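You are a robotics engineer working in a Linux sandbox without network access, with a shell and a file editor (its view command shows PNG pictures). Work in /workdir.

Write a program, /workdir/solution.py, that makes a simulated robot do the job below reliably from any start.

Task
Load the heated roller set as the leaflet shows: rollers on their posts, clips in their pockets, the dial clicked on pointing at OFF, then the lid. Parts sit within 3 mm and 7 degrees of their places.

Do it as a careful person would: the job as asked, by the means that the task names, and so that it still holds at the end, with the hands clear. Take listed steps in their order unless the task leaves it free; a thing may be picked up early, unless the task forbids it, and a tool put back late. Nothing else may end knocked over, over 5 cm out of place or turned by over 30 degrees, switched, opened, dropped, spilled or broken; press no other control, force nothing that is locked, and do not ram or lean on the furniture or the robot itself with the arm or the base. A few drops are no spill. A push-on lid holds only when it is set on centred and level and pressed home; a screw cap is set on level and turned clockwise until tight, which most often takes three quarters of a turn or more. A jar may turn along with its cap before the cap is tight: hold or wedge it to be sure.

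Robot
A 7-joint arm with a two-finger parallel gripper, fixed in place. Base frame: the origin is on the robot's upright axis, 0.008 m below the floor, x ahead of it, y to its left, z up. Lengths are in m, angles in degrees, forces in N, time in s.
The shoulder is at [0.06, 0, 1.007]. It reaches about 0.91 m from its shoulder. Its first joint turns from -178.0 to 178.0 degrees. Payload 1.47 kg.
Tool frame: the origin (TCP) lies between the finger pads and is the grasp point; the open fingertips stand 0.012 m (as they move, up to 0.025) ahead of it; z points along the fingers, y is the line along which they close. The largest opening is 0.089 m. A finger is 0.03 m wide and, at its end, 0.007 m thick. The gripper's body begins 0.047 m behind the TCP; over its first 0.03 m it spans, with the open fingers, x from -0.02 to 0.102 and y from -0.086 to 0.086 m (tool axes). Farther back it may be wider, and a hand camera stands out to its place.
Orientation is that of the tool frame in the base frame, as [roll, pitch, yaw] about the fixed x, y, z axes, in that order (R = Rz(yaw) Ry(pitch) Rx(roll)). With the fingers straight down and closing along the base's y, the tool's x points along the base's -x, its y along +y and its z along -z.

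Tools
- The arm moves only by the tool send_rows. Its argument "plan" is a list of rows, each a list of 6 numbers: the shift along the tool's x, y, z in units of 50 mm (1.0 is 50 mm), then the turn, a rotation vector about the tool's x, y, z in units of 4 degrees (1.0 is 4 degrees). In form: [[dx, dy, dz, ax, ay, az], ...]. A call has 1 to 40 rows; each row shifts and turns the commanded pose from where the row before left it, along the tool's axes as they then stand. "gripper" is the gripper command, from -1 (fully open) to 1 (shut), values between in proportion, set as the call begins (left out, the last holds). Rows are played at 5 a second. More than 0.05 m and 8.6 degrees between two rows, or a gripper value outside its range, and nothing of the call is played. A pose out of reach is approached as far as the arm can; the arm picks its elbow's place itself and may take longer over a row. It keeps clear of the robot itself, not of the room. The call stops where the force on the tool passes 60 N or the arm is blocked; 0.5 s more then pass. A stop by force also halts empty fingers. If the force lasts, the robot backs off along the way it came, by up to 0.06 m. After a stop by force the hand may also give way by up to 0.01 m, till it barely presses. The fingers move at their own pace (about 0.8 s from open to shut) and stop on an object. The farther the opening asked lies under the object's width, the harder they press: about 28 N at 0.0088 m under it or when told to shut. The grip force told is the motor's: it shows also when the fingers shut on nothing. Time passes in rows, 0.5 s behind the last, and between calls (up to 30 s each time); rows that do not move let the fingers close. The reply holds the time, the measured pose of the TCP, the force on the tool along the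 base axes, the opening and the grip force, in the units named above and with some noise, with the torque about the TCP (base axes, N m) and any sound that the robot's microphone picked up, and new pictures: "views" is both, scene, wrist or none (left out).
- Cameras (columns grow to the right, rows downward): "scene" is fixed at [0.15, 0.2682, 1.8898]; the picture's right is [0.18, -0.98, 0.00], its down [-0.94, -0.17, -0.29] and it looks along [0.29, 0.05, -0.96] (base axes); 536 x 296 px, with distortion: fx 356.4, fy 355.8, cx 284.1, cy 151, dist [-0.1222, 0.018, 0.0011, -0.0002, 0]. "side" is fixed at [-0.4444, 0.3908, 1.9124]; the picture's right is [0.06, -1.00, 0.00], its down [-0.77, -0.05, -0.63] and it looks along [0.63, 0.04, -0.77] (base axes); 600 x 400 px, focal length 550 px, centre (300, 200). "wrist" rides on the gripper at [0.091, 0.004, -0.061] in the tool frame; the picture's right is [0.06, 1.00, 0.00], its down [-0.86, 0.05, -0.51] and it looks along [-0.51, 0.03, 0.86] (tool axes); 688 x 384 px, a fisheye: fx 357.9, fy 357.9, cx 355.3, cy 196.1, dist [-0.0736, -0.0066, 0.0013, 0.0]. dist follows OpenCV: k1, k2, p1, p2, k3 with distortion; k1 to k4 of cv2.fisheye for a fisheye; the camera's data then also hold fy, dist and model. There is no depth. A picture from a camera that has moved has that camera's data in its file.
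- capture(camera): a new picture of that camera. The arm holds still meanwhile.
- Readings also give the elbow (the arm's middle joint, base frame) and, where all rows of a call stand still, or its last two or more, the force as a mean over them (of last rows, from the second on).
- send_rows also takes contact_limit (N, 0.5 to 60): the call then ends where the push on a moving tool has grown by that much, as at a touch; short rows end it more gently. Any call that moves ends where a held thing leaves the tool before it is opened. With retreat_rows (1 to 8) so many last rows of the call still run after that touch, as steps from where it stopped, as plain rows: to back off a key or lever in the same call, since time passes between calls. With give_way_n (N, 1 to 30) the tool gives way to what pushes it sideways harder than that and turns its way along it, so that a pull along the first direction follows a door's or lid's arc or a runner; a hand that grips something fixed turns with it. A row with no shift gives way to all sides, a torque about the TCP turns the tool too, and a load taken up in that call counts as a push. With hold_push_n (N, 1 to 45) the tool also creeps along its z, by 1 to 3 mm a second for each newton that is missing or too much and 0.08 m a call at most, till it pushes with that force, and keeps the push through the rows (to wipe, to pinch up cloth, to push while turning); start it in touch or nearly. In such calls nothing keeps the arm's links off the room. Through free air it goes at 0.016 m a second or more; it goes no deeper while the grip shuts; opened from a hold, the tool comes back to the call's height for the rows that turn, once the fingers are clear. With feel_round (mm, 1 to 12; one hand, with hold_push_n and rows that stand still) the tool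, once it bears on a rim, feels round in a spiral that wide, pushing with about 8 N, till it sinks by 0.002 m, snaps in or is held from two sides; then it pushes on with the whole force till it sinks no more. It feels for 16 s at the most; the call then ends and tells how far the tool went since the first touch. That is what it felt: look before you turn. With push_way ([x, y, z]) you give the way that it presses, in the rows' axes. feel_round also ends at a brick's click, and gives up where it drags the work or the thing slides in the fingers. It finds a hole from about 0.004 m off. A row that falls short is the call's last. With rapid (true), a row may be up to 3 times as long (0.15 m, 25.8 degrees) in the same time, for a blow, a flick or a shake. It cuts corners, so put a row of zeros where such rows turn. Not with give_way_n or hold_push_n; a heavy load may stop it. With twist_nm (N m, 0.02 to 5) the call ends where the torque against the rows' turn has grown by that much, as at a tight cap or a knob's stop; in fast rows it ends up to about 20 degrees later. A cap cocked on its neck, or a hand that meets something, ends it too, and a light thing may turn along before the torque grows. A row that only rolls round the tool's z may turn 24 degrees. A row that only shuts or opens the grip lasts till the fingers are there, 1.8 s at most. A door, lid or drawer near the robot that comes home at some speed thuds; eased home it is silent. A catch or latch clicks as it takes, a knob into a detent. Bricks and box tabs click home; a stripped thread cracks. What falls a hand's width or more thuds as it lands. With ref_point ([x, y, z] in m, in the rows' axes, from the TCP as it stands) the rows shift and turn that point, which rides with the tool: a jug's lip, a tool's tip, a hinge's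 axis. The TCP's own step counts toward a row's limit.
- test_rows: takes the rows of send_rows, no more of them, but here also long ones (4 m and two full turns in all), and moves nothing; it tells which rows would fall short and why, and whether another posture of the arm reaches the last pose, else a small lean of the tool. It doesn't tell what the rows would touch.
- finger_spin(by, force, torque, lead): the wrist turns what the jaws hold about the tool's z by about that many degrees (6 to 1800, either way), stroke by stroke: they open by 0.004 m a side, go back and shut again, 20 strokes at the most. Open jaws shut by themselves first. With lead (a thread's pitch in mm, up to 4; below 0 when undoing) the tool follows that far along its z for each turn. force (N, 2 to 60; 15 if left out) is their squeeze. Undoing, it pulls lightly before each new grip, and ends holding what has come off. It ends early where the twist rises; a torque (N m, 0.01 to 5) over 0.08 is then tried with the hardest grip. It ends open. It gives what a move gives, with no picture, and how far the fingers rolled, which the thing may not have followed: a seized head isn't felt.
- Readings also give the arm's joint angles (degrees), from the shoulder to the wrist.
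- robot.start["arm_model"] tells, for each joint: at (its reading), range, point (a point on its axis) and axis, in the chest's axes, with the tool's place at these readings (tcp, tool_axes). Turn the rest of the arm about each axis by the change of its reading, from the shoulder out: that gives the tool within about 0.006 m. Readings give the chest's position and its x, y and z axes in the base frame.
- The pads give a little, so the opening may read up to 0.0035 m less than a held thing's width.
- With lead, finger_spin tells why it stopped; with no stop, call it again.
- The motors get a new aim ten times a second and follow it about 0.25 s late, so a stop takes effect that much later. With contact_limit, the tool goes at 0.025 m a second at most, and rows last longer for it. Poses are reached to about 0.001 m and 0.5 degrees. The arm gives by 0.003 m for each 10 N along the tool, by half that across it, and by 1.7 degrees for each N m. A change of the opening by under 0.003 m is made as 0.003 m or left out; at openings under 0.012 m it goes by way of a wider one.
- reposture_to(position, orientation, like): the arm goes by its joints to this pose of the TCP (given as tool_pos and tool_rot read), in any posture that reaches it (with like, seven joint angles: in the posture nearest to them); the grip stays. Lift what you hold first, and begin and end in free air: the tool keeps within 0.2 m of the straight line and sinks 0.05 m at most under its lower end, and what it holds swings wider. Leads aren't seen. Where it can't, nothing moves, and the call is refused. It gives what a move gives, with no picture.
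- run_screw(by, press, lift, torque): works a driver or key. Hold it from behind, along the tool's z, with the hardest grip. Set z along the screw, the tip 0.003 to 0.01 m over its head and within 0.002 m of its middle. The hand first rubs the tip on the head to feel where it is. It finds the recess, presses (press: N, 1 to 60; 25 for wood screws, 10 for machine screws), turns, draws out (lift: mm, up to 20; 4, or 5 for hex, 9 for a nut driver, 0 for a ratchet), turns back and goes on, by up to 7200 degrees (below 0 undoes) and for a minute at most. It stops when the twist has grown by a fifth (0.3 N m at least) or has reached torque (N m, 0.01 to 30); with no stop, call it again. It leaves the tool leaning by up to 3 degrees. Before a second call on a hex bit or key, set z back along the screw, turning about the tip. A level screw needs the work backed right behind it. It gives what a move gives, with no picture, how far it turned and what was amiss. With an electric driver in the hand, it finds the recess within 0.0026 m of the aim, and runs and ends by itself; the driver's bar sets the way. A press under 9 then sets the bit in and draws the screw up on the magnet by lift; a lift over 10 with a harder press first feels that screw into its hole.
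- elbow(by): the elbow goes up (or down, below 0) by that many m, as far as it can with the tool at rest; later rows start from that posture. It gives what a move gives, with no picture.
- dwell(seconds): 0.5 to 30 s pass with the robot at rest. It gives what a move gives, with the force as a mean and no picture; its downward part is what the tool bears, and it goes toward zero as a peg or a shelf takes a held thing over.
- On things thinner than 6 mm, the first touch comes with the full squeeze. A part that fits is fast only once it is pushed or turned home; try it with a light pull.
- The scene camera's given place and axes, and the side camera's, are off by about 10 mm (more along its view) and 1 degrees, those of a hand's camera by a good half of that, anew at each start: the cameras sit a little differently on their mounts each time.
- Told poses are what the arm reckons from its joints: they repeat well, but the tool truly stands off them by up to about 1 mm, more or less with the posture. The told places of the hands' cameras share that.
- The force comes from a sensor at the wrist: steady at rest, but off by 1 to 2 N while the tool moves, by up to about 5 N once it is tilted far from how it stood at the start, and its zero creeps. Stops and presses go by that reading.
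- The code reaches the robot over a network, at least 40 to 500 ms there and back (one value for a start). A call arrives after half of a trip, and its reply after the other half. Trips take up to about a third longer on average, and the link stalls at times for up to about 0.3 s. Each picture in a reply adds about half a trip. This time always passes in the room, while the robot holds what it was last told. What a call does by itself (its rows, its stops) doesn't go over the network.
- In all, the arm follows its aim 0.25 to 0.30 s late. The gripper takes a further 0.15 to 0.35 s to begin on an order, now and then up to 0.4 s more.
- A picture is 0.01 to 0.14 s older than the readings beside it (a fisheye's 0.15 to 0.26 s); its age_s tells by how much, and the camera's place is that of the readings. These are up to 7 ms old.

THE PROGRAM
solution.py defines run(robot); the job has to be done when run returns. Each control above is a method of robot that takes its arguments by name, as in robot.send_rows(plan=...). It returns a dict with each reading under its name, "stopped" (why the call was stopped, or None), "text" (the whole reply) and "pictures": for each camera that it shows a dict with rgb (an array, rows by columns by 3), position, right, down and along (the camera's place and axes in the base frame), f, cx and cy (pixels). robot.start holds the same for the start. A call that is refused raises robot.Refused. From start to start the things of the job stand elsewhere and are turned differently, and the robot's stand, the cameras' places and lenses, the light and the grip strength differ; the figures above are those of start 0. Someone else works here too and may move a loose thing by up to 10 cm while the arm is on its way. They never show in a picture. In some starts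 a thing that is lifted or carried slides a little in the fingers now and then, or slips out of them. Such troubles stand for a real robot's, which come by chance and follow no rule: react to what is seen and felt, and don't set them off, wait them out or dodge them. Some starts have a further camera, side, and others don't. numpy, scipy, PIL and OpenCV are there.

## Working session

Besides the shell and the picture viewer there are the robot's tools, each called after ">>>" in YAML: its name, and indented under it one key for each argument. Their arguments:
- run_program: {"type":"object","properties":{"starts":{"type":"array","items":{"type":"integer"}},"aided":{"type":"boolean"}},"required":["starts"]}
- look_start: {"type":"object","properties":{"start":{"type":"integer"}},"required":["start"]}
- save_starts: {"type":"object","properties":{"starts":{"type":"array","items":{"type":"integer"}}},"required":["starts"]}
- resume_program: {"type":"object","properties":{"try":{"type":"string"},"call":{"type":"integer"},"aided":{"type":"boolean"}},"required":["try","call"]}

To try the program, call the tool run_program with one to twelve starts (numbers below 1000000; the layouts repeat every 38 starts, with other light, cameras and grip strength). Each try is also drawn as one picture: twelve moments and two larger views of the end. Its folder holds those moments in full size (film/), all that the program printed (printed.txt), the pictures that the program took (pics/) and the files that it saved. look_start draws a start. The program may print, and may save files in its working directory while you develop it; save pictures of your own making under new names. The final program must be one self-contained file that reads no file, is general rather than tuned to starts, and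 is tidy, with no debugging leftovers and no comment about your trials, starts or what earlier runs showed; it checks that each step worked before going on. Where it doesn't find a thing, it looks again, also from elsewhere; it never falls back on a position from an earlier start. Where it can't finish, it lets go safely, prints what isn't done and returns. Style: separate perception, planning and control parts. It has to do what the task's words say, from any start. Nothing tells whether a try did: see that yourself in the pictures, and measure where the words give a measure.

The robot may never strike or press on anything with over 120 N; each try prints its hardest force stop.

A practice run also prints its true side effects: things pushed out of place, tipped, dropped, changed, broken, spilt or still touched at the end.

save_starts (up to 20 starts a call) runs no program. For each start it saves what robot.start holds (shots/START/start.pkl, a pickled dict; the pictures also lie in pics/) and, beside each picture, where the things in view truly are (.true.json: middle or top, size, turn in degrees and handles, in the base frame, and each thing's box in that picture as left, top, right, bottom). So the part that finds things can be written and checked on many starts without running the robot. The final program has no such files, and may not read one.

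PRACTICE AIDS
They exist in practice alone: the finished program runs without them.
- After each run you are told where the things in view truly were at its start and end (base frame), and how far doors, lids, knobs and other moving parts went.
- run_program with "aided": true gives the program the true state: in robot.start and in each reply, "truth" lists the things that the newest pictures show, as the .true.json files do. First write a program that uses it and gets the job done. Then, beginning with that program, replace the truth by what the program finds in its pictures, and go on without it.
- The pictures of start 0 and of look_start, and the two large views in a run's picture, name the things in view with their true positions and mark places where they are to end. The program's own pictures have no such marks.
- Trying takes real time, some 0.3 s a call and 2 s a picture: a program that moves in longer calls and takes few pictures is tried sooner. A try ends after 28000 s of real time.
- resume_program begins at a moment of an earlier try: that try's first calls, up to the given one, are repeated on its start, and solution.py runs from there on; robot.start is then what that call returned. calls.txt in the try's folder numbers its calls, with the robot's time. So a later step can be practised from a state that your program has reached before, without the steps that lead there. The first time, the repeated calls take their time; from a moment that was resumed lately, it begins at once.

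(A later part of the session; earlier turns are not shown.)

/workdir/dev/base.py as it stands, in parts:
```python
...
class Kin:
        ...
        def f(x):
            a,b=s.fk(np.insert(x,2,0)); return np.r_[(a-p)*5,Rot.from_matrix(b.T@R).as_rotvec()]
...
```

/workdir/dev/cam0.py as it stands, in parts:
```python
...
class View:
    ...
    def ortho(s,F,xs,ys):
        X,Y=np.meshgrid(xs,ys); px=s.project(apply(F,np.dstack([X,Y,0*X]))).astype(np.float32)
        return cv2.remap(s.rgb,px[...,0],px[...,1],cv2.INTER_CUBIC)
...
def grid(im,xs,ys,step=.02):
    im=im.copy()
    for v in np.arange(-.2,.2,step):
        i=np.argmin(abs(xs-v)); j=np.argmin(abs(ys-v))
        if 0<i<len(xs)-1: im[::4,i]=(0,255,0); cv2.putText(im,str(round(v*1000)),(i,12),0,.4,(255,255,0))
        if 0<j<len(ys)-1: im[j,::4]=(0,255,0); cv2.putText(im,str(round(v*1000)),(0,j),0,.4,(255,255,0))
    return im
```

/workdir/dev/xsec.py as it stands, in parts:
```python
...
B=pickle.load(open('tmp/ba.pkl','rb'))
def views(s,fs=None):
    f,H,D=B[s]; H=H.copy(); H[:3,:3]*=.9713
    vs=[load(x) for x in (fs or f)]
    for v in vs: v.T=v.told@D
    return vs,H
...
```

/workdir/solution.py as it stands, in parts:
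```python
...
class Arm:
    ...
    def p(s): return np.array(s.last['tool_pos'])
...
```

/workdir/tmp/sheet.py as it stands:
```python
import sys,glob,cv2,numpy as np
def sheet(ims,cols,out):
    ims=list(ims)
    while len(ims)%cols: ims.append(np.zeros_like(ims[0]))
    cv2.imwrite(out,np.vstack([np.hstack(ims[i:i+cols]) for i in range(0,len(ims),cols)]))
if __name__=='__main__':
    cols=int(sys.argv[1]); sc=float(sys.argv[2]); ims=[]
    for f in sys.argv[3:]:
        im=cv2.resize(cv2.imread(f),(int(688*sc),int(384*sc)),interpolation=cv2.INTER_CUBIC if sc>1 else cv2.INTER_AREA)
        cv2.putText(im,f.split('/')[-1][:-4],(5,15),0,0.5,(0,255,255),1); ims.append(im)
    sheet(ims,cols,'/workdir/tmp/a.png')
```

View /workdir/tmp/a.png

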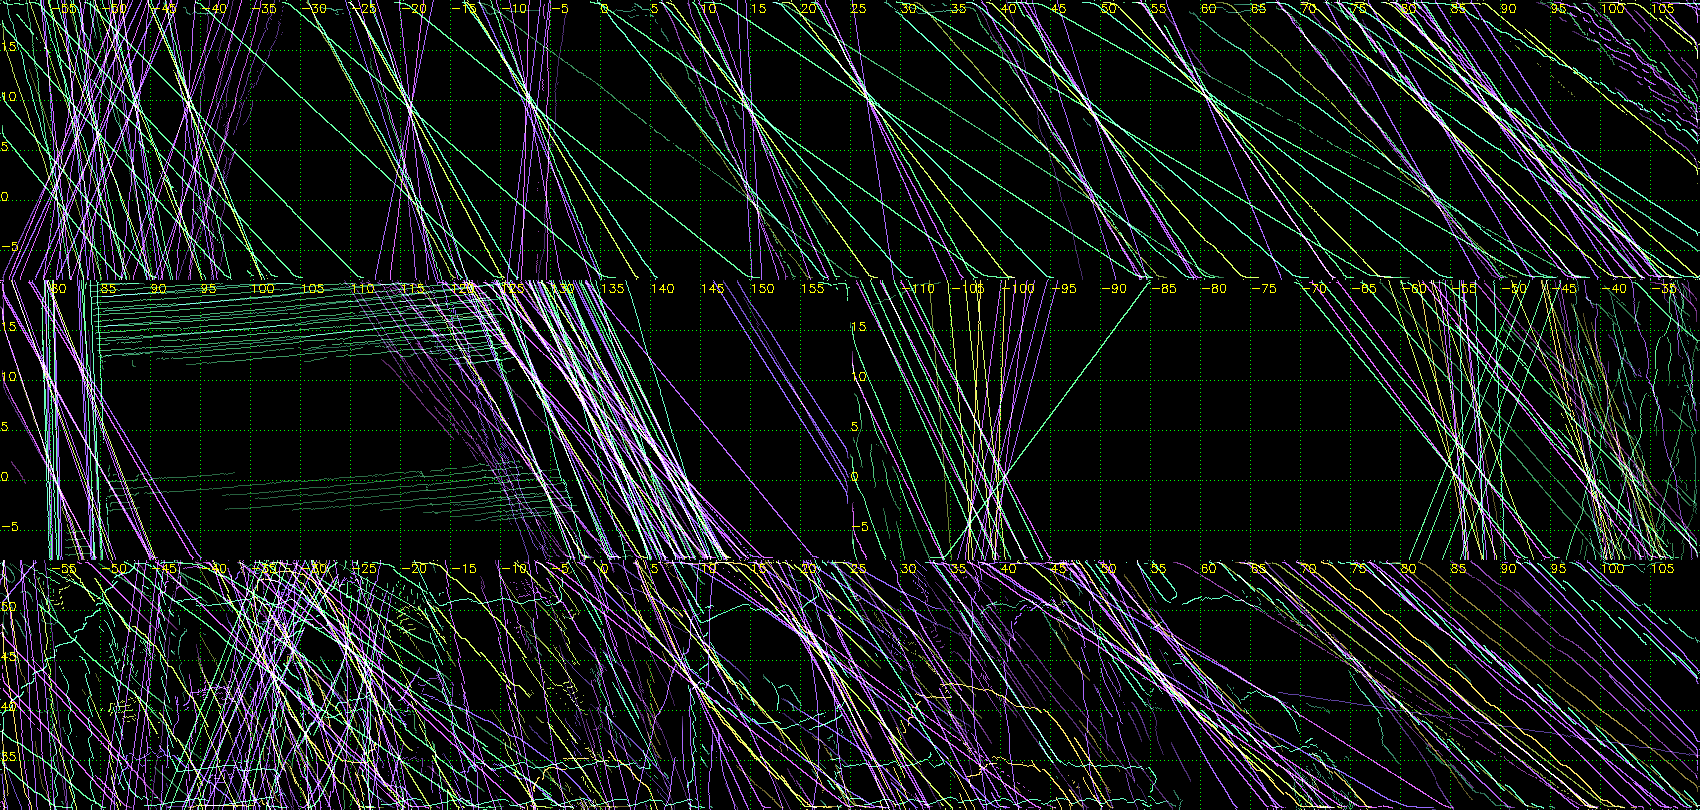

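```bash
cd /workdir; cat > tmp/t.py <<'E'
import sys; sys.path.insert(0,'dev')
from xsec import *
vs,H=views(0); fs=B[0][0]
xs=np.arange(.07,.15,.0002); ys=np.arange(-.025,-.105,-.0002)
g=lambda im: (255*(im/255.)**.7).astype(np.uint8)
ims=[grid(g(vs[i].ortho(H,xs,ys)),xs,ys,.01)[:400,:400] for i in (4,5,9,10)]
xs=np.arange(-.155,-.075,.0002)
ims+=[grid(g(vs[6].ortho(H,xs,ys+.135)),xs,ys+.135,.01)[:400,:400]]
vs,H=views(2)
ims+=[grid(g(vs[i].ortho(H,xs,ys+.135)),xs,ys+.135,.01)[:400,:400] for i in (3,6)]
ims+=[grid(g(vs[i].ortho(H,xs+.23,ys+.135)),xs+.23,ys+.135,.01)[:400,:400] for i in (3,)]
cv2.imwrite('tmp/a.png',np.vstack([np.hstack(ims[:4]),np.hstack(ims[4:])])[...,::-1])
E
python3 tmp/t.py
```

```text
(no output)
```

View /workdir/tmp/a.png

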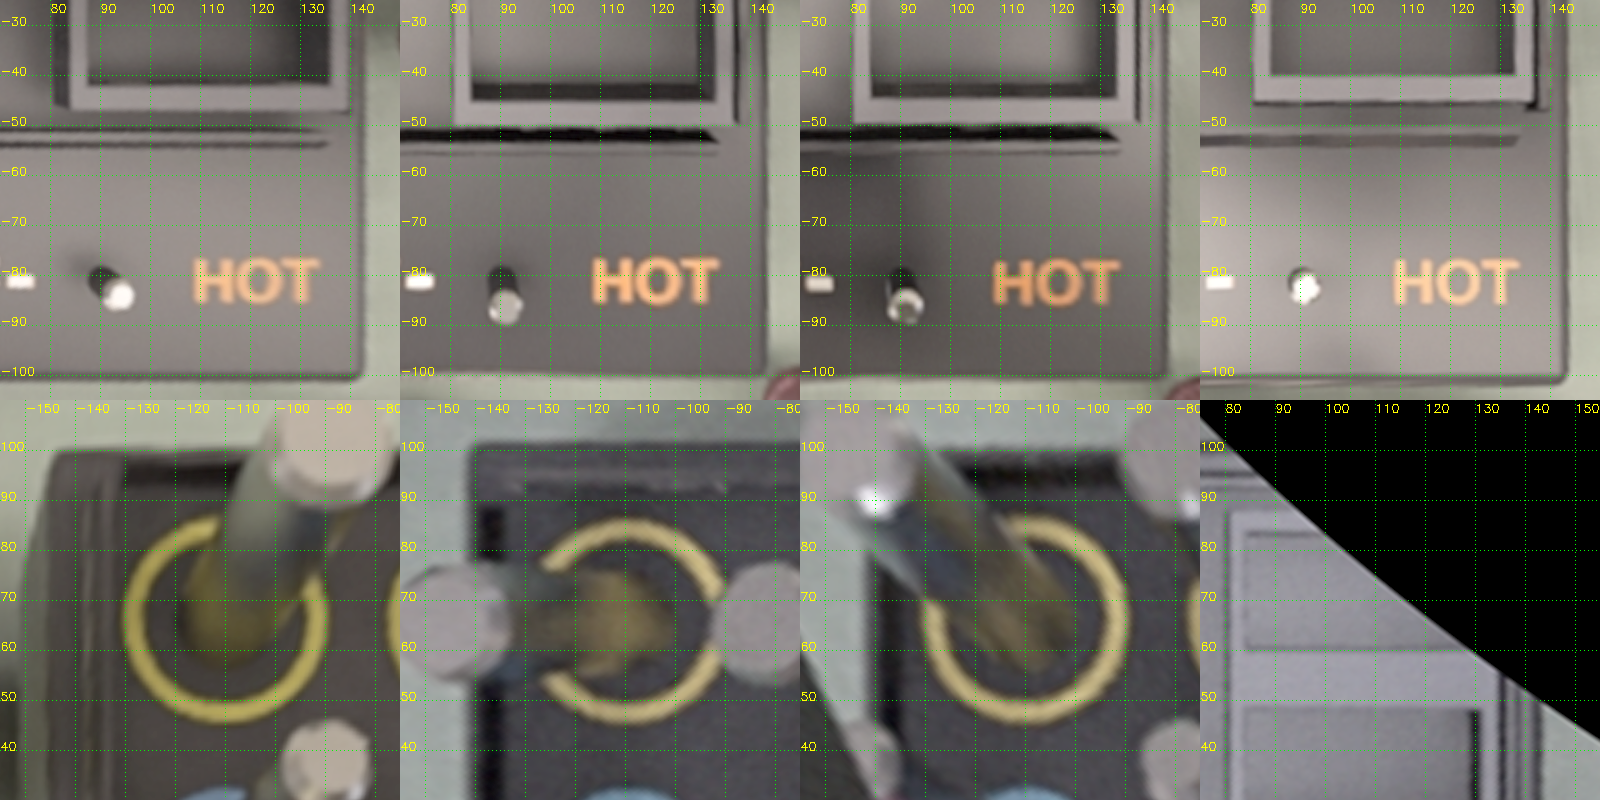

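```bash
cd /workdir; cat > tmp/t.py <<'E'
import sys; sys.path.insert(0,'dev')
from xsec import *
def ray(v,px):
    u=cv2.fisheye.undistortPoints(np.array([[px]],float),np.array([[v.f[0],0,v.c[0]],[0,v.f[1],v.c[1]],[0,0,1]]),v.k)[0,0]
    d=v.T[:3,:3]@np.r_[u,1]; return v.T[:3,3],d/np.linalg.norm(d)
vs,H=views(0,['runs/005_start0/10_dial.pkl','runs/005_start0/19_lid.pkl'])
print(H, np.linalg.norm(H[:3,0]))
o,d=ray(vs[0],(306/.85,(828-652)/.85)); print(o+d*(.762-o[2])/d[2])
for px in [((1480-1168)/.85,(1226-978)/.85),((1517-1168)/.85,(1262-978)/.85)]:
    o,d=ray(vs[1],px); print(o+d*(.748+.09-o[2])/d[2])
E
python3 tmp/t.py
```

```text
[[ 0.879  0.445  0.     0.468]
 [-0.445  0.879 -0.     0.371]
 [-0.     0.     0.985  0.793]
 [ 0.     0.     0.     1.   ]] 0.9849973040232266
[0.202 0.717 0.762]
[0.858 0.058 0.838]
[0.916 0.103 0.838]
```

```bash
cd /workdir; cat > src/00_head.py <<'E'
"""Loads a heated roller set: rollers, clips, dial and lid, in the leaflet's order.

Parts of this file: geometry, the model of the set, perception, planning, control, the job.
Lengths are in metres, angles in degrees, and poses are 4 x 4 matrices in the base frame.
"""
import itertools
from dataclasses import dataclass, field

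import cv2
import numpy as np
from scipy.ndimage import gaussian_filter1d
from scipy.spatial.transform import Rotation

# ======================================================================================
# Geometry
# ======================================================================================

MM = 0.001
X, Y, Z = np.eye(3)


def unit(v):
    v = np.asarray(v, float)
    return v / (np.linalg.norm(v, axis=-1, keepdims=True) + 1e-12)


def length(v):
    return np.linalg.norm(v, axis=-1)


def wrap(angle, period=360.0):
    return (angle + period / 2) % period - period / 2


def heading(v):
    return float(np.degrees(np.arctan2(v[1], v[0])))


def toward(angle):
    return np.array([np.cos(np.radians(angle)), np.sin(np.radians(angle)), 0.0])


def turn(axis, angle):
    """Rotation matrix about an axis."""
    return cv2.Rodrigues(np.asarray(axis, float) * np.radians(angle))[0]


def swing(a, b):
    """The shortest rotation that takes direction a to direction b."""
    axis = np.cross(a, b)
    if length(axis) < 1e-9:
        axis = np.cross(a, X if abs(a[0]) < 0.9 else Y)
    return turn(unit(axis), angle_between(a, b))


def angle_between(a, b):
    return float(np.degrees(np.arccos(np.clip(unit(a) @ unit(b), -1, 1))))


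def rotation_vector(rotation):
    return Rotation.from_matrix(rotation).as_rotvec(degrees=True)


def pose(rotation=np.eye(3), position=(0, 0, 0)):
    result = np.eye(4)
    result[:3, :3], result[:3, 3] = rotation, position
    return result


def inverse(p):
    return pose(p[:3, :3].T, -p[:3, :3].T @ p[:3, 3])


def apply(p, points):
    return np.asarray(points) @ p[:3, :3].T + p[:3, 3]


def shifted(p, offset):
    return pose(p[:3, :3], p[:3, 3] + offset)


def turned_about(point, rotation):
    """The motion that rotates about a point."""
    return pose(rotation, point - rotation @ point)


def small_motion(step):
    """The pose for three shifts in millimetres and a rotation vector in degrees."""
    return pose(turn(step[3:6], 1.0), np.asarray(step[:3]) * MM)


def ramp(value, low, high):
    return np.clip((value - low) / (high - low), 0, 1)


E
cat > src/40_control.py <<'E'
# ======================================================================================
# Control
# ======================================================================================


class Setback(Exception):
    """A step did not work out; the job looks again and retries."""


class Arm:
    """Moves the tool along poses and keeps the newest readings."""

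    def __init__(self, robot):
        self.robot = robot
        self.reading = robot.start
        self.aim = self.pose

    @property
    def pose(self):
        rotation = Rotation.from_euler("xyz", self.reading["tool_rot"], degrees=True)
        return pose(rotation.as_matrix(), self.reading["tool_pos"])

    @property
    def force(self):
        return np.array(self.reading.get("mean force", self.reading["wrist_force"]), float)

    @property
    def gap(self):
        return self.reading["finger_gap"]

    def send(self, poses, **options):
        """Plays one row for each pose. Returns why it stopped early, or None."""
        for first in range(0, len(poses), 40):
            rows = []
            for target in poses[first:first + 40]:
                step = inverse(self.aim) @ target
                rows.append([*(step[:3, 3] / 0.05), *(rotation_vector(step[:3, :3]) / 4)])
                self.aim = target
            self.reading = self.robot.send_rows(plan=np.round(rows, 6).tolist(), **options)
            miss = inverse(self.aim) @ self.pose
            short = length(miss[:3, 3]) > 0.015 or length(rotation_vector(miss[:3, :3])) > 4
            if self.reading["stopped"] or short:
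                self.aim = self.pose
                return self.reading["stopped"] or "fell short"
        return None

    def move(self, *targets, pace=0.04, settle=2, **options):
        """Goes through the targets with at most `pace` metres a row, then rests."""
        poses = [self.aim]
        for target in targets:
            poses += interpolate(poses[-1], target, pace)
        return self.send(poses[1:] + poses[-1:] * settle, **options)

    def set_gap(self, gap, rows=4):
        self.send([self.aim] * rows, gripper=gripper_command(gap))

    def reposture(self, target, joints):
        angles = Rotation.from_matrix(target[:3, :3]).as_euler("xyz", degrees=True)
        self.reading = self.robot.reposture_to(
            position=target[:3, 3].tolist(), orientation=angles.tolist(), like=list(joints))
        self.aim = self.pose


def gripper_command(gap):
    return float(np.clip(1 - 2 * gap / FULL_GAP, -1, 1))


E
cat > src/30_reach.py <<'E'
# ======================================================================================
# Planning
# ======================================================================================

SHOULDER = np.array([0.06, 0.0, 1.007])
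UPPER_ARM, FOREARM = 0.2977, 0.3512
UPPER_BEND, FOREARM_BEND = 10.16, 12.75
WRIST_BACK, WRIST_ASIDE = 0.2468, 0.076
FULL_GAP = 0.089
FINGERS_DOWN = turn(X, 180)


def bearing(point):
    return heading(np.asarray(point)[:2] - SHOULDER[:2])


def radius(point):
    return length(np.asarray(point)[:2] - SHOULDER[:2])


def polar(angle, distance, height):
    return np.append((SHOULDER + toward(angle) * distance)[:2], height)


def hand_axes(yaw, lean=0.0):
    """Fingers down with the camera's side toward `yaw`, then leaned toward that side."""
    return turn(Z, yaw) @ FINGERS_DOWN @ turn(Y, lean)


def posture(tool):
    """Joint angles with the elbow straight up, and the distance from shoulder to wrist."""
    along, flange = tool[:3, 2], tool[:3, 3] - WRIST_BACK * tool[:3, 2] - SHOULDER
    forearm = toward(heading(flange))
    for _ in range(4):
        aside = unit(forearm - (forearm @ along) * along)
        wrist = flange - WRIST_ASIDE * aside
        span = length(wrist)
        rise = np.degrees(np.arcsin(wrist[2] / span))
        upper, lower = (
            np.degrees(np.arccos(np.clip((span ** 2 + a ** 2 - b ** 2) / (2 * span * a), -1, 1)))
            for a, b in ((UPPER_ARM, FOREARM), (FOREARM, UPPER_ARM)))
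        out = toward(heading(wrist))
        across = np.cross(Z, out)
        forearm = turn(across, lower + FOREARM_BEND - rise) @ out
    hinge = np.cross(aside, along)
    joints = (heading(wrist), 90 - rise - upper - UPPER_BEND, 0.0,
              upper + lower + UPPER_BEND + FOREARM_BEND - 11.0,
              heading([across @ hinge, np.cross(across, hinge) @ forearm]),
              angle_between(forearm, along),
              heading([aside @ tool[:3, 0], -aside @ tool[:3, 1]]))
    return np.array(joints), span


def interpolate(start, end, pace):
    """Poses from start to end that go round the robot and never wind the wrist past its stop."""
    def split(p):
        lean = swing(-Z, p[:3, 2])
        spin = wrap(heading(lean.T @ p[:3, 0]) - bearing(p[:3, 3]))
        return np.array([bearing(p[:3, 3]), radius(p[:3, 3]), p[2, 3], spin,
                         *rotation_vector(lean)])

    def blend(share):
        c = a + (b - a) * share
        straight = start[:3, 3] + (end[:3, 3] - start[:3, 3]) * share
        return pose(turn(c[4:], 1.0) @ hand_axes(c[0] + c[3]),
                    polar(*c[:3]) if far else straight)

    a, b = split(start), split(end)
    far = length(end[:2, 3] - start[:2, 3]) > 0.1
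    if abs(b[3] - a[3]) > 345:
        b[3] = a[3] + wrap(b[3] - a[3])
    trial = [blend(share) for share in np.linspace(0, 1, 9)]
    steps = [inverse(p) @ q for p, q in zip(trial, trial[1:])]
    rows = 8 * max(max(length(s[:3, 3]) / pace, length(rotation_vector(s[:3, :3])) / 7.5)
                   for s in steps)
    return [blend(share) for share in np.linspace(0, 1, int(rows) + 2)[1:]]


E
cat > dev/hook.py <<'E'

# ---- development recorder (not part of the final program) ----
import pickle as _pk, sys as _sys, time as _time, traceback as _tb
class _Rec:
    def __init__(s, robot):
        s._r=robot; s.start=robot.start; s.Refused=robot.Refused; s.n=0; s.last=robot.start
    def __getattr__(s,name):
        f=getattr(s._r,name)
        def call(**kw):
            s.n+=1
            try: r=f(**kw)
            except s.Refused as e:
                print(f'  #{s.n} {name} REFUSED {e}'); raise
            if 'tool_pos' in r:
                s.last=r
                o={k:(round(v,2) if isinstance(v,float) else v) for k,v in kw.items() if k not in('plan','position','orientation','like','push_way')}
                extra={k:v for k,v in r.items() if k not in ('stopped','text','time','tool_pos','tool_rot','wrist_force','mean force','torque','finger_gap','grasp_force','joint angles','elbow','chest position','chest axes','pictures','truth',"joints allow a turn about the tool's z of")}
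                print(f"  #{s.n} t={r['time']} {name[:4]}{len(kw.get('plan',[]))} {o or ''} p={r['tool_pos']} r={r['tool_rot']} F={r.get('mean force',r['wrist_force'])} gap={r['finger_gap']} g={r['grasp_force']} q={[round(x) for x in r['joint angles']]} {r['stopped'] or ''} {extra or ''}")
            elif name=='test_rows':
                if 'every row' not in r['text']: print(f'  #{s.n} test',r['text'][:200])
            if r.get('pictures'):
                print(f'  #{s.n} picture',list(r['pictures']))
                _pk.dump(({k:v for k,v in s.last.items() if k!='pictures'},r),open(f'p{s.n:04d}.pkl','wb'))
            return r
        return call
_run=run
def run(robot):
    global _REC
    out=_sys.stdout; _sys.stdout=open('log.txt','w',buffering=1); t=_time.process_time()
    np.set_printoptions(precision=4,suppress=True,linewidth=200)
    _REC=_Rec(robot)
    try: _run(_REC)
    except Exception:
        _tb.print_exc(file=_sys.stdout); raise
    finally:
        _sys.stdout.close(); _sys.stdout=out
        print(''.join([l[:160] for l in open('log.txt') if not l.startswith(' ')][-8:]),'cpu',round(_time.process_time()-t))
E
cat > dev/exp1.py <<'E'
def run(robot):
    a=Arm(robot)
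    snap=lambda: robot.capture(camera='wrist')
    a.move(shifted(a.aim,.05*Z))
    T=pose(hand_axes(40),polar(40,.42,1.1)); a.reposture(T,posture(T)[0].tolist()); print(' ',posture(T))
    S=.985; H=pose(turn(Z,-26.83),[.4684,.3714,.7928]); zt=.748
    def look(t,yaw,dist,lean=0):
        R=hand_axes(yaw,lean); T=pose(R,np.array(t)-dist*R@[-.51,0,.86]-R@[.091,0,-.061])
        a.move(T,settle=3); print('  look',yaw,dist,lean,posture(T)[0].round()); snap()
    C=[.111,.434,.766]
    look(C,198,.2,0);look(C,198,.12,0); look(C,198,.14,-25); look(C,153,.13,-15); look(C,108,.14,20); look(C,18,.15,10)
    look([.2,.68,.76],80,.2,30)
    Dl=[.202,.717,.758]
    look(Dl,80,.15,35); look(Dl,120,.14,25); look(Dl,40,.14,25); look(Dl,80,.12,8)
    a.move(shifted(a.aim,[0,-.1,.15]))
    L=[.887,.08,.83]
    look([.6,.2,.83],10,.2,30)
    look(L,5,.24,58); look(L,20,.19,50); look(L,-10,.19,50);  look(L,5,.15,40)
    look([.6,.2,.83],10,.2,30)
    P=np.array([.46,.205,zt+.062+.005]); R=hand_axes(63.2)
    a.move(pose(R,P+.06*Z),settle=3); snap()
    for g in (.06,.04): a.set_gap(g); snap()
    a.move(pose(R,P),pace=.015); snap(); a.set_gap(0); snap()
    a.move(pose(R,P+.11*Z)); snap()
    for off in [(0,0),(1,0),(2,0),(3,0),(0,1),(0,2),(0,3),(-2,0),(0,-2),(0,0)]:
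        Q=apply(H,np.array([.049,-.028,.063])*S)+.005*Z+R@[off[0]*MM,off[1]*MM,0]
        a.move(pose(R,Q+.06*Z)); a.move(pose(R,Q+.049*Z)); print('  off',off,Q); 
        if off==(0,0): snap()
        a.move(pose(R,Q-.003*Z),pace=.002,contact_limit=4); print('  rest',(a.pose[:3,3]-Q)*1000)
        a.move(shifted(a.aim,Z*(Q[2]+.06-a.aim[2,3])),pace=.01)
    a.move(pose(R,Q-.003*Z),pace=.003,contact_limit=4)
    a.set_gap(.03); a.move(shifted(a.aim,.06*Z),pace=.015); snap()
    # clip
    P=np.array([.111,.434,zt+.036+.015]); R=hand_axes(108)
    a.move(pose(R,P+.13*Z)); a.move(pose(R,P+.04*Z)); snap(); a.move(pose(R,P),pace=.01); snap(); a.set_gap(0); snap()
    a.move(pose(R,P+.13*Z)); snap(); R=hand_axes(-26.83)
    for off in [(0,0),(1,0),(2,0),(-1,0),(-2,0),(0,1),(0,2),(0,3),(0,-2),(0,0)]:
        Q=apply(H,np.array([.1065,.038,0])*S)+.051*Z+R@[off[0]*MM,off[1]*MM,0]
        a.move(pose(R,Q+.09*Z)); a.move(pose(R,Q+.015*Z)); print('  off',off,Q); 
        if off==(0,0): snap()
        a.move(pose(R,Q-.003*Z),pace=.0015,contact_limit=3); print('  rest',(a.pose[:3,3]-Q)*1000)
        a.move(shifted(a.aim,Z*(Q[2]+.02-a.aim[2,3])),pace=.01)
    a.move(pose(R,Q-.003*Z),pace=.0015,contact_limit=3)
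    a.set_gap(.03); a.move(shifted(a.aim,.09*Z),pace=.015); snap()
    # dial
    R=hand_axes(80,8); P=np.array([.202,.717,zt+.005])-.024*R[:,2]
    a.move(pose(R,P+.14*Z-.03*Y)); a.set_gap(.045); a.move(pose(R,P+.04*Z)); snap(); a.move(pose(R,P),pace=.004,contact_limit=4); snap(); a.set_gap(0); snap()
    a.move(pose(R,P+.04*Z)); snap()
E
cat src/00_head.py src/30_reach.py src/40_control.py dev/exp1.py dev/hook.py > solution.py; python3 -c "
from solution import *
print(posture(pose(Rotation.from_euler('xyz',[179.9, -9.9, -161.9],degrees=True).as_matrix(),[0.4431,0.4355,0.9497])))"
```

```text
(array([  46.71775201,   29.93440501,    0.        ,   66.7781597 ,
          4.87260108,   80.98244871, -152.50767821]), np.float64(0.5764529098018013))
```

>>> run_program:
  starts: [0]

```text
start 0: the program ran to its end; ended at 255 s after 160 calls; force stops 0; side effects: hr dial is still touched; picture: runs/007_start0/film.png
truly, at the start (base frame, m): roller heater middle [0.468, 0.372, 0.793], turned -27.0 degrees; large heated roller middle [0.259, 0.411, 0.779], turned -37.0 degrees; large heated roller middle [0.331, 0.506, 0.779], turned 177.0 degrees; large heated roller middle [0.564, 0.085, 0.779], turned 116.0 degrees; large heated roller middle [0.367, 0.6, 0.779], turned -159.0 degrees; medium heated roller middle [0.619, 0.096, 0.779], turned -65.0 degrees; medium heated roller middle [0.313, 0.253, 0.779], turned -37.0 degrees; medium heated roller middle [0.247, 0.503, 0.779], turned -171.0 degrees; medium heated roller middle [0.717, 0.219, 0.779], turned -96.0 degrees; small heated roller middle [0.558, 0.168, 0.779], turned -78.0 degrees; small heated roller middle [0.169, 0.383, 0.779], turned -33.0 degrees; small heated roller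 middle [0.46, 0.205, 0.779], turned -42.0 degrees; small heated roller middle [0.627, 0.255, 0.779], turned 61.0 degrees; white roller clip middle [0.111, 0.434, 0.766], turned -72.0 degrees; white roller clip middle [0.167, 0.501, 0.766], turned -78.0 degrees; white roller clip middle [0.241, 0.624, 0.766], turned 176.0 degrees
truly, at the end (base frame, m): roller heater middle [0.468, 0.371, 0.793], turned -27.0 degrees; large heated roller middle [0.259, 0.411, 0.779], turned -37.0 degrees; large heated roller middle [0.331, 0.506, 0.779], turned 177.0 degrees; large heated roller middle [0.564, 0.085, 0.779], turned 116.0 degrees; large heated roller middle [0.367, 0.6, 0.779], turned -159.0 degrees; medium heated roller middle [0.619, 0.096, 0.779], turned -65.0 degrees; medium heated roller middle [0.313, 0.253, 0.779], turned -37.0 degrees; medium heated roller middle [0.247, 0.503, 0.779], turned -171.0 degrees; medium heated roller middle [0.717, 0.219, 0.779], turned -96.0 degrees; small heated roller middle [0.558, 0.168, 0.779], turned -78.0 degrees; small heated roller middle [0.182, 0.378, 0.779], turned -34.0 degrees; small heated roller middle [0.499, 0.325, 0.824], turned -35.0 degrees; small heated roller middle [0.627, 0.255, 0.779], turned 61.0 degrees; white roller clip middle [0.097, 0.492, 0.766], turned -74.0 degrees; white roller clip middle [0.167, 0.501, 0.766], turned -78.0 degrees; white roller clip middle [0.241, 0.624, 0.766], turned 176.0 degrees
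 cpu 1
```

```bash
cd /workdir; f=runs/007_start0/log.txt; grep -v picture $f | sed -n '2,44p' | cut -c1-230; echo; grep -E "off|rest|contact_limit" $f | sed -e 's/.*F=/F=/; s/gap=.*\] /  /; s/\[0.[45].*//' | cut -c1-90 | paste - - - | head -24
```

```text
  #2 t=5.1 repo0  p=[0.3817, 0.2699, 1.1001] r=[179.9, -0.2, 40.0] F=[0.2, 0.1, 0.2] gap=0.0888 g=0.1 q=[41, -11, -1, 107, 0, 84, 0]  
  (array([ 40.    , -11.0575,   0.    ,  95.9166,  -0.    ,  84.1409,   0.    ]), np.float64(0.48352873751210756))
  #3 t=10.9 send25  p=[0.0995, 0.4305, 0.8783] r=[-179.9, -0.2, -161.9] F=[-0.18, -0.08, -0.19] gap=0.0888 g=0.1 q=[67, 0, 18, 133, 0, 48, -114]  
  look 198 0.2 0 [  85.    0.    0.  122.    0.   47. -113.]
  #5 t=12.5 send5  p=[0.1383, 0.4428, 0.8097] r=[-179.9, -0.2, -161.9] F=[0.28, 0.34, -0.19] gap=0.0888 g=0.0 q=[64, 11, 16, 132, -5, 37, -115]  
  look 198 0.12 0 [  80.   11.    0.  121.    0.   36. -118.]
  #7 t=14.6 send7  p=[0.103, 0.4313, 0.83] r=[179.9, 24.7, -162.1] F=[0.1, -0.06, -0.05] gap=0.0888 g=0.0 q=[77, 4, 15, 140, -44, 37, -70]  
  look 198 0.14 -25 [ 92.   5.   0. 129. -44.  37. -70.]
  #9 t=17.3 send10  p=[0.1194, 0.4289, 0.8232] r=[-179.9, 14.9, 153.1] F=[-0.01, 0.05, -0.15] gap=0.0888 g=0.1 q=[74, 11, 14, 129, -22, 49, -50]  
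  look 153 0.13 -15 [ 87.  11.   0. 119. -19.  48. -52.]
  #11 t=20.1 send11  p=[0.1221, 0.3971, 0.8165] r=[-179.8, -20.0, 108.0] F=[-0.03, 0.0, -0.16] gap=0.0888 g=0.1 q=[72, -3, 12, 154, 42, 14, -65]  
  look 108 0.14 20 [ 84.  -2.   0. 142.  50.  13. -72.]
  #13 t=24.0 send16  p=[0.0856, 0.4258, 0.8313] r=[180.0, -9.9, 18.1] F=[-0.01, 0.08, -0.1] gap=0.0888 g=0.0 q=[66, 3, 23, 139, -18, 36, 86]  
  look 18 0.15 10 [ 90.   3.   0. 128. -17.  35.  85.]
  #15 t=27.1 send12  p=[0.192, 0.6344, 0.8627] r=[-179.7, -30.0, 79.6] F=[0.1, 0.23, 0.02] gap=0.0888 g=0.1 q=[56, 28, 21, 112, -28, 13, 19]  
  look 80 0.2 30 [ 79.  26.   0. 102.   5.  11.  -6.]
  #17 t=28.7 send5  p=[0.1923, 0.6666, 0.8062] r=[-179.7, -34.9, 79.7] F=[0.13, 0.56, -0.16] gap=0.0888 g=0.2 q=[67, 39, 8, 106, -35, 1, 27]  
  look 80 0.15 35 [  84.   48.    0.   66.  133.   21. -128.]
  #19 t=31.2 send9  p=[0.2229, 0.6795, 0.8042] r=[-179.9, -25.3, 119.9] F=[0.04, 0.17, -0.07] gap=0.0888 g=0.1 q=[38, 58, 47, 85, -30, 36, -35]  
  look 120 0.14 25 [ 73.  45.   0.  73.  31.  37. -70.]
  #21 t=34.7 send14  p=[0.1686, 0.689, 0.8048] r=[-179.7, -24.9, 39.8] F=[0.12, 0.14, 0.03] gap=0.0888 g=0.1 q=[80, 45, 5, 86, -36, 36, 70]  
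  look 40 0.14 25 [ 84.  45.   0.  75. -31.  35.  68.]
  #23 t=37.1 send9  p=[0.1948, 0.6818, 0.7967] r=[-179.8, -7.8, 79.9] F=[-0.05, 0.01, -0.23] gap=0.0888 g=0.0 q=[62, 53, 25, 73, -25, 52, 11]  
  look 80 0.12 8 [79. 50.  0. 63.  0. 48. -1.]
  #25 t=39.2 send7  p=[0.1952, 0.5819, 0.9457] r=[-179.8, -7.8, 80.0] F=[-0.16, -0.38, 0.07] gap=0.0888 g=0.2 q=[48, 23, 33, 97, -14, 57, 6]  
  #26 t=43.4 send18  p=[0.5535, 0.1912, 0.9307] r=[-179.9, -29.9, 9.9] F=[0.08, -0.25, -0.17] gap=0.0888 g=0.1 q=[17, -1, 4, 136, -20, 16, 29]  
  look 10 0.2 30 [ 21.  -1.   0. 125. -23.  16.  31.]
  #28 t=46.1 send10  p=[0.7796, 0.0699, 0.9314] r=[-179.8, -57.6, 4.9] F=[0.37, 0.17, -0.14] gap=0.0888 g=0.0 q=[24, 37, -32, 104, -43, -24, 53]  
  look 5 0.24 58 [   6.   36.    0.   70. -180.    5. -180.]
  #30 t=48.1 send6  p=[0.8157, 0.0538, 0.8981] r=[-179.8, -49.8, 19.8] F=[0.27, 0.01, -0.02] gap=0.0888 g=0.0 q=[-37, 55, 46, 88, -64, 7, 20]  
  look 20 0.19 50 [   6.   43.    0.   66.  101.   15. -110.]
  #32 t=50.4 send8  p=[0.8123, 0.0919, 0.8976] r=[180.0, -49.6, -10.1] F=[0.04, -0.1, -0.41] gap=0.0888 g=0.0 q=[-4, 41, 13, 86, -80, 18, 84]  
  look -10 0.19 50 [  5.  43.   0.  68. -96.  15. 106.]
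  #34 t=52.2 send6  p=[0.8312, 0.0745, 0.87] r=[-179.9, -39.7, 4.8] F=[0.04, 0.12, -0.22] gap=0.0888 g=0.1 q=[-19, 52, 32, 80, -57, 20, 37]  
  look 5 0.15 40 [ 5. 46.  0. 73. -2. 10.  2.]
  #36 t=55.3 send12  p=[0.5538, 0.192, 0.9304] r=[179.9, -29.9, 9.8] F=[-0.38, 0.01, -0.02] gap=0.0888 g=0.0 q=[-36, -1, 57, 136, -18, 16, 28]  
  look 10 0.2 30 [ 21.  -1.   0. 125. -23.  16.  31.]
  #38 t=58.4 send12  p=[0.4587, 0.2048, 0.874] r=[-179.8, 0.2, 63.2] F=[-0.06, -0.04, -0.29] gap=0.0888 g=0.1 q=[-34, 7, 62, 129, -8, 48, -30]  
  #40 t=60.2 send4 {'gripper': -0.35} p=[0.4587, 0.2048, 0.874] r=[-179.8, 0.2, 63.2] F=[0.04, -0.04, -0.09] gap=0.06 g=0.0 q=[-34, 7, 62, 129, -8, 48, -30]  
  #42 t=62.1 send4 {'gripper': 0.1} p=[0.4587, 0.2048, 0.874] r=[-179.8, 0.2, 63.2] F=[0.03, -0.01, -0.09] gap=0.04 g=0.0 q=[-34, 7, 62, 129, -8, 48, -30]  
  #44 t=64.2 send7  p=[0.4585, 0.2045, 0.8142] r=[-179.8, 0.2, 63.2] F=[0.09, 0.1, -0.18] gap=0.04 g=0.2 q=[-27, 18, 54, 132, -22, 40, -20]  
  #46 t=66.2 send4 {'gripper': 1.0} p=[0.4585, 0.2046, 0.8143] r=[-179.8, 0.2, 63.2] F=[-0.06, 0.12, 0.0] gap=0.0208 g=27.4 q=[-27, 18, 54, 132, -22, 40, -20]  
  #48 t=67.9 send5  p=[0.4594, 0.2044, 0.9247] r=[-179.7, 0.2, 63.2] F=[-0.34, -0.06, 0.09] gap=0.0208 g=27.3 q=[-36, -2, 63, 125, 3, 56, -38]  

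  off (0, 0) 	F=[-0.4, -1.13, 3.51]   stopped in row 29: the force on the tool changed by as much as was	  rest [-0.7212 -0.7048 -1.055 ]
  off (1, 0) 	F=[0.0, 0.0, 0.3]   stopped in row 5: the force on the tool changed by as much as was aske	  rest [ 0.328   0.7026 44.345 ]
  off (2, 0) 	F=[-0.2, -0.3, -0.1]   stopped in row 6: the force on the tool changed by as much as was a	  rest [-0.3229 -0.99   43.845 ]
  off (3, 0) 	F=[-0.1, -0.2, 0.3]   stopped in row 6: the force on the tool changed by as much as was as	  rest [ 0.1262  1.0174 44.345 ]
  off (0, 1) 	F=[-0.2, -0.1, -0.4]   stopped in row 6: the force on the tool changed by as much as was a	  rest [-0.8137 -0.354  42.245 ]
  off (0, 2) 	F=[-0.2, 0.2, 0.2]   stopped in row 6: the force on the tool changed by as much as was ask	  rest [ 0.8937  0.3969 44.545 ]
  off (0, 3) 	F=[-0.1, 0.0, 0.3]   stopped in row 5: the force on the tool changed by as much as was ask	  rest [-0.3989 -0.0522 44.245 ]
  off (-2, 0) 	F=[-0.2, 1.5, -0.8]   stopped in row 15: the force on the tool changed by as much as was a	  rest [ 0.1806 -0.1197 24.345 ]
  off (0, -2) 	F=[0.2, -0.5, -0.2]   stopped in row 6: the force on the tool changed by as much as was as	  rest [ 0.664  -0.7066 43.245 ]
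  off (0, 0) 	F=[0.0, -0.7, 0.2]   stopped in row 6: the force on the tool changed by as much as was ask	  rest [-0.5212  0.2952 43.445 ]
F=[-0.1, -0.5, 0.2]   stopped in row 8: the force on the tool changed by as much as was as	  off (0, 0) 	F=[0.12, 0.16, -0.23]    
  rest [ 0.0965  0.5466 -2.3   ]	  off (1, 0) 	F=[-0.1, 0.09, -0.29]    
  rest [ 0.2041  0.6979 -2.    ]	  off (2, 0) 	F=[0.05, 0.2, -0.18]    
  rest [ 0.0118  0.5492 -1.7   ]	  off (-1, 0) 	F=[0.0, 0.05, -0.24]    
  rest [ 0.0888  0.0952 -2.5   ]	  off (-2, 0) 	F=[0.03, 0.15, -0.27]    
  rest [-0.1188  0.0439 -2.7   ]	  off (0, 1) 	F=[-0.01, 0.05, -0.06]    
  rest [-0.2522  0.1389 -3.1   ]	  off (0, 2) 	F=[0.03, 0.22, -0.16]    
  rest [-0.5009  0.4313 -2.7   ]	  off (0, 3) 	F=[0.1, 0.17, 0.08]    
  rest [-0.6495  0.2236 -3.1   ]	  off (0, -2) 	F=[0.07, 0.01, 0.04]    
  rest [-0.1062  0.5619 -2.7   ]	  off (0, 0) 	F=[-0.15, 0.19, 0.02]    
  rest [-0.3035  0.6466 -3.    ]	F=[0.11, 0.17, -0.19]    	F=[-0.02, 0.06, -0.14]    
```

```bash
cd /workdir; f=runs/007_start0/log.txt; sed -n '/#50 /,/#68 /p' $f | cut -c1-420 | sed 's/ q=\[[^]]*\]//; s/ r=\[[^]]*\]//'; ls runs/007_start0/*.pkl | wc -l; python3 tmp/sheet.py 4 .65 $(ls runs/007_start0/pics/*wrist.png | sed -n '2,7p;9,10p;14,17p;19p;22,26p;27,28p;34,37p')
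```

```text
  #50 t=69.8 send6  p=[0.4978, 0.3245, 0.9184] F=[0.12, 0.18, -0.42] gap=0.0208 g=27.9  
  #51 t=71.0 send3  p=[0.498, 0.3245, 0.9078] F=[0.08, 0.04, -0.4] gap=0.0208 g=27.2  
  off (0, 0) [0.499  0.325  0.8599]
  #52 picture ['wrist']
  #53 t=77.5 send29 {'contact_limit': 4} p=[0.4983, 0.3243, 0.8588] F=[-0.4, -1.13, 3.51] gap=0.0208 g=28.1 stopped in row 29: the force on the tool changed by as much as was asked; the commanded pose now lies on the row's line, as far along as the tool got {'stopped in row 29': "the force on the tool changed by as much as was asked; the commanded pose now lies o
  rest [-0.7212 -0.7048 -1.055 ]
  #54 t=79.8 send9  p=[0.4981, 0.3252, 0.9194] F=[-0.11, -0.03, -0.22] gap=0.0208 g=28.0  
  #55 t=81.0 send3  p=[0.4997, 0.3262, 0.9193] F=[-0.16, 0.05, -0.38] gap=0.0208 g=27.7  
  #56 t=82.2 send3  p=[0.4991, 0.3262, 0.9088] F=[0.19, 0.1, -0.32] gap=0.0208 g=27.5  
  off (1, 0) [0.4995 0.3259 0.8599]
  #57 t=83.9 send29 {'contact_limit': 4} p=[0.4998, 0.3266, 0.9042] F=[0.0, 0.0, 0.3] gap=0.0208 g=27.7 stopped in row 5: the force on the tool changed by as much as was asked; the commanded pose now lies on the row's line, as far along as the tool got {'stopped in row 5': "the force on the tool changed by as much as was asked; the commanded pose now lies on the
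  rest [ 0.328   0.7026 44.345 ]
  #58 t=85.3 send4  p=[0.4996, 0.3266, 0.9201] F=[-0.17, 0.1, -0.4] gap=0.0208 g=28.0  
  #59 t=86.5 send3  p=[0.4996, 0.3266, 0.92] F=[-0.09, 0.1, -0.39] gap=0.0208 g=28.0  
  #60 t=87.6 send3  p=[0.5002, 0.3258, 0.9087] F=[0.04, 0.04, -0.38] gap=0.0208 g=28.2  
  off (2, 0) [0.4999 0.3268 0.8599]
  #61 t=89.3 send29 {'contact_limit': 4} p=[0.4996, 0.3258, 0.9037] F=[-0.2, -0.3, -0.1] gap=0.0208 g=28.2 stopped in row 6: the force on the tool changed by as much as was asked; the commanded pose now lies on the row's line, as far along as the tool got {'stopped in row 6': "the force on the tool changed by as much as was asked; the commanded pose now lies on 
  rest [-0.3229 -0.99   43.845 ]
  #62 t=90.7 send4  p=[0.4996, 0.3264, 0.9198] F=[0.07, -0.14, -0.24] gap=0.0208 g=27.8  
  #63 t=91.9 send3  p=[0.5003, 0.3285, 0.9197] F=[0.0, 0.14, -0.32] gap=0.0208 g=27.7  
  #64 t=93.1 send3  p=[0.5002, 0.3287, 0.9094] F=[0.02, 0.03, -0.55] gap=0.0208 g=27.4  
  off (3, 0) [0.5004 0.3277 0.8599]
  #65 t=94.8 send29 {'contact_limit': 4} p=[0.5005, 0.3287, 0.9042] F=[-0.1, -0.2, 0.3] gap=0.0208 g=27.8 stopped in row 6: the force on the tool changed by as much as was asked; the commanded pose now lies on the row's line, as far along as the tool got {'stopped in row 6': "the force on the tool changed by as much as was asked; the commanded pose now lies on th
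  rest [ 0.1262  1.0174 44.345 ]
  #66 t=96.2 send4  p=[0.5002, 0.3279, 0.9196] F=[-0.07, -0.04, -0.38] gap=0.0208 g=28.1  
  #67 t=97.3 send3  p=[0.5002, 0.3237, 0.9194] F=[-0.08, 0.15, -0.23] gap=0.0208 g=27.9  
  #68 t=98.5 send3  p=[0.4993, 0.324, 0.9086] F=[0.14, -0.11, -0.43] gap=0.0208 g=27.9  
37
```

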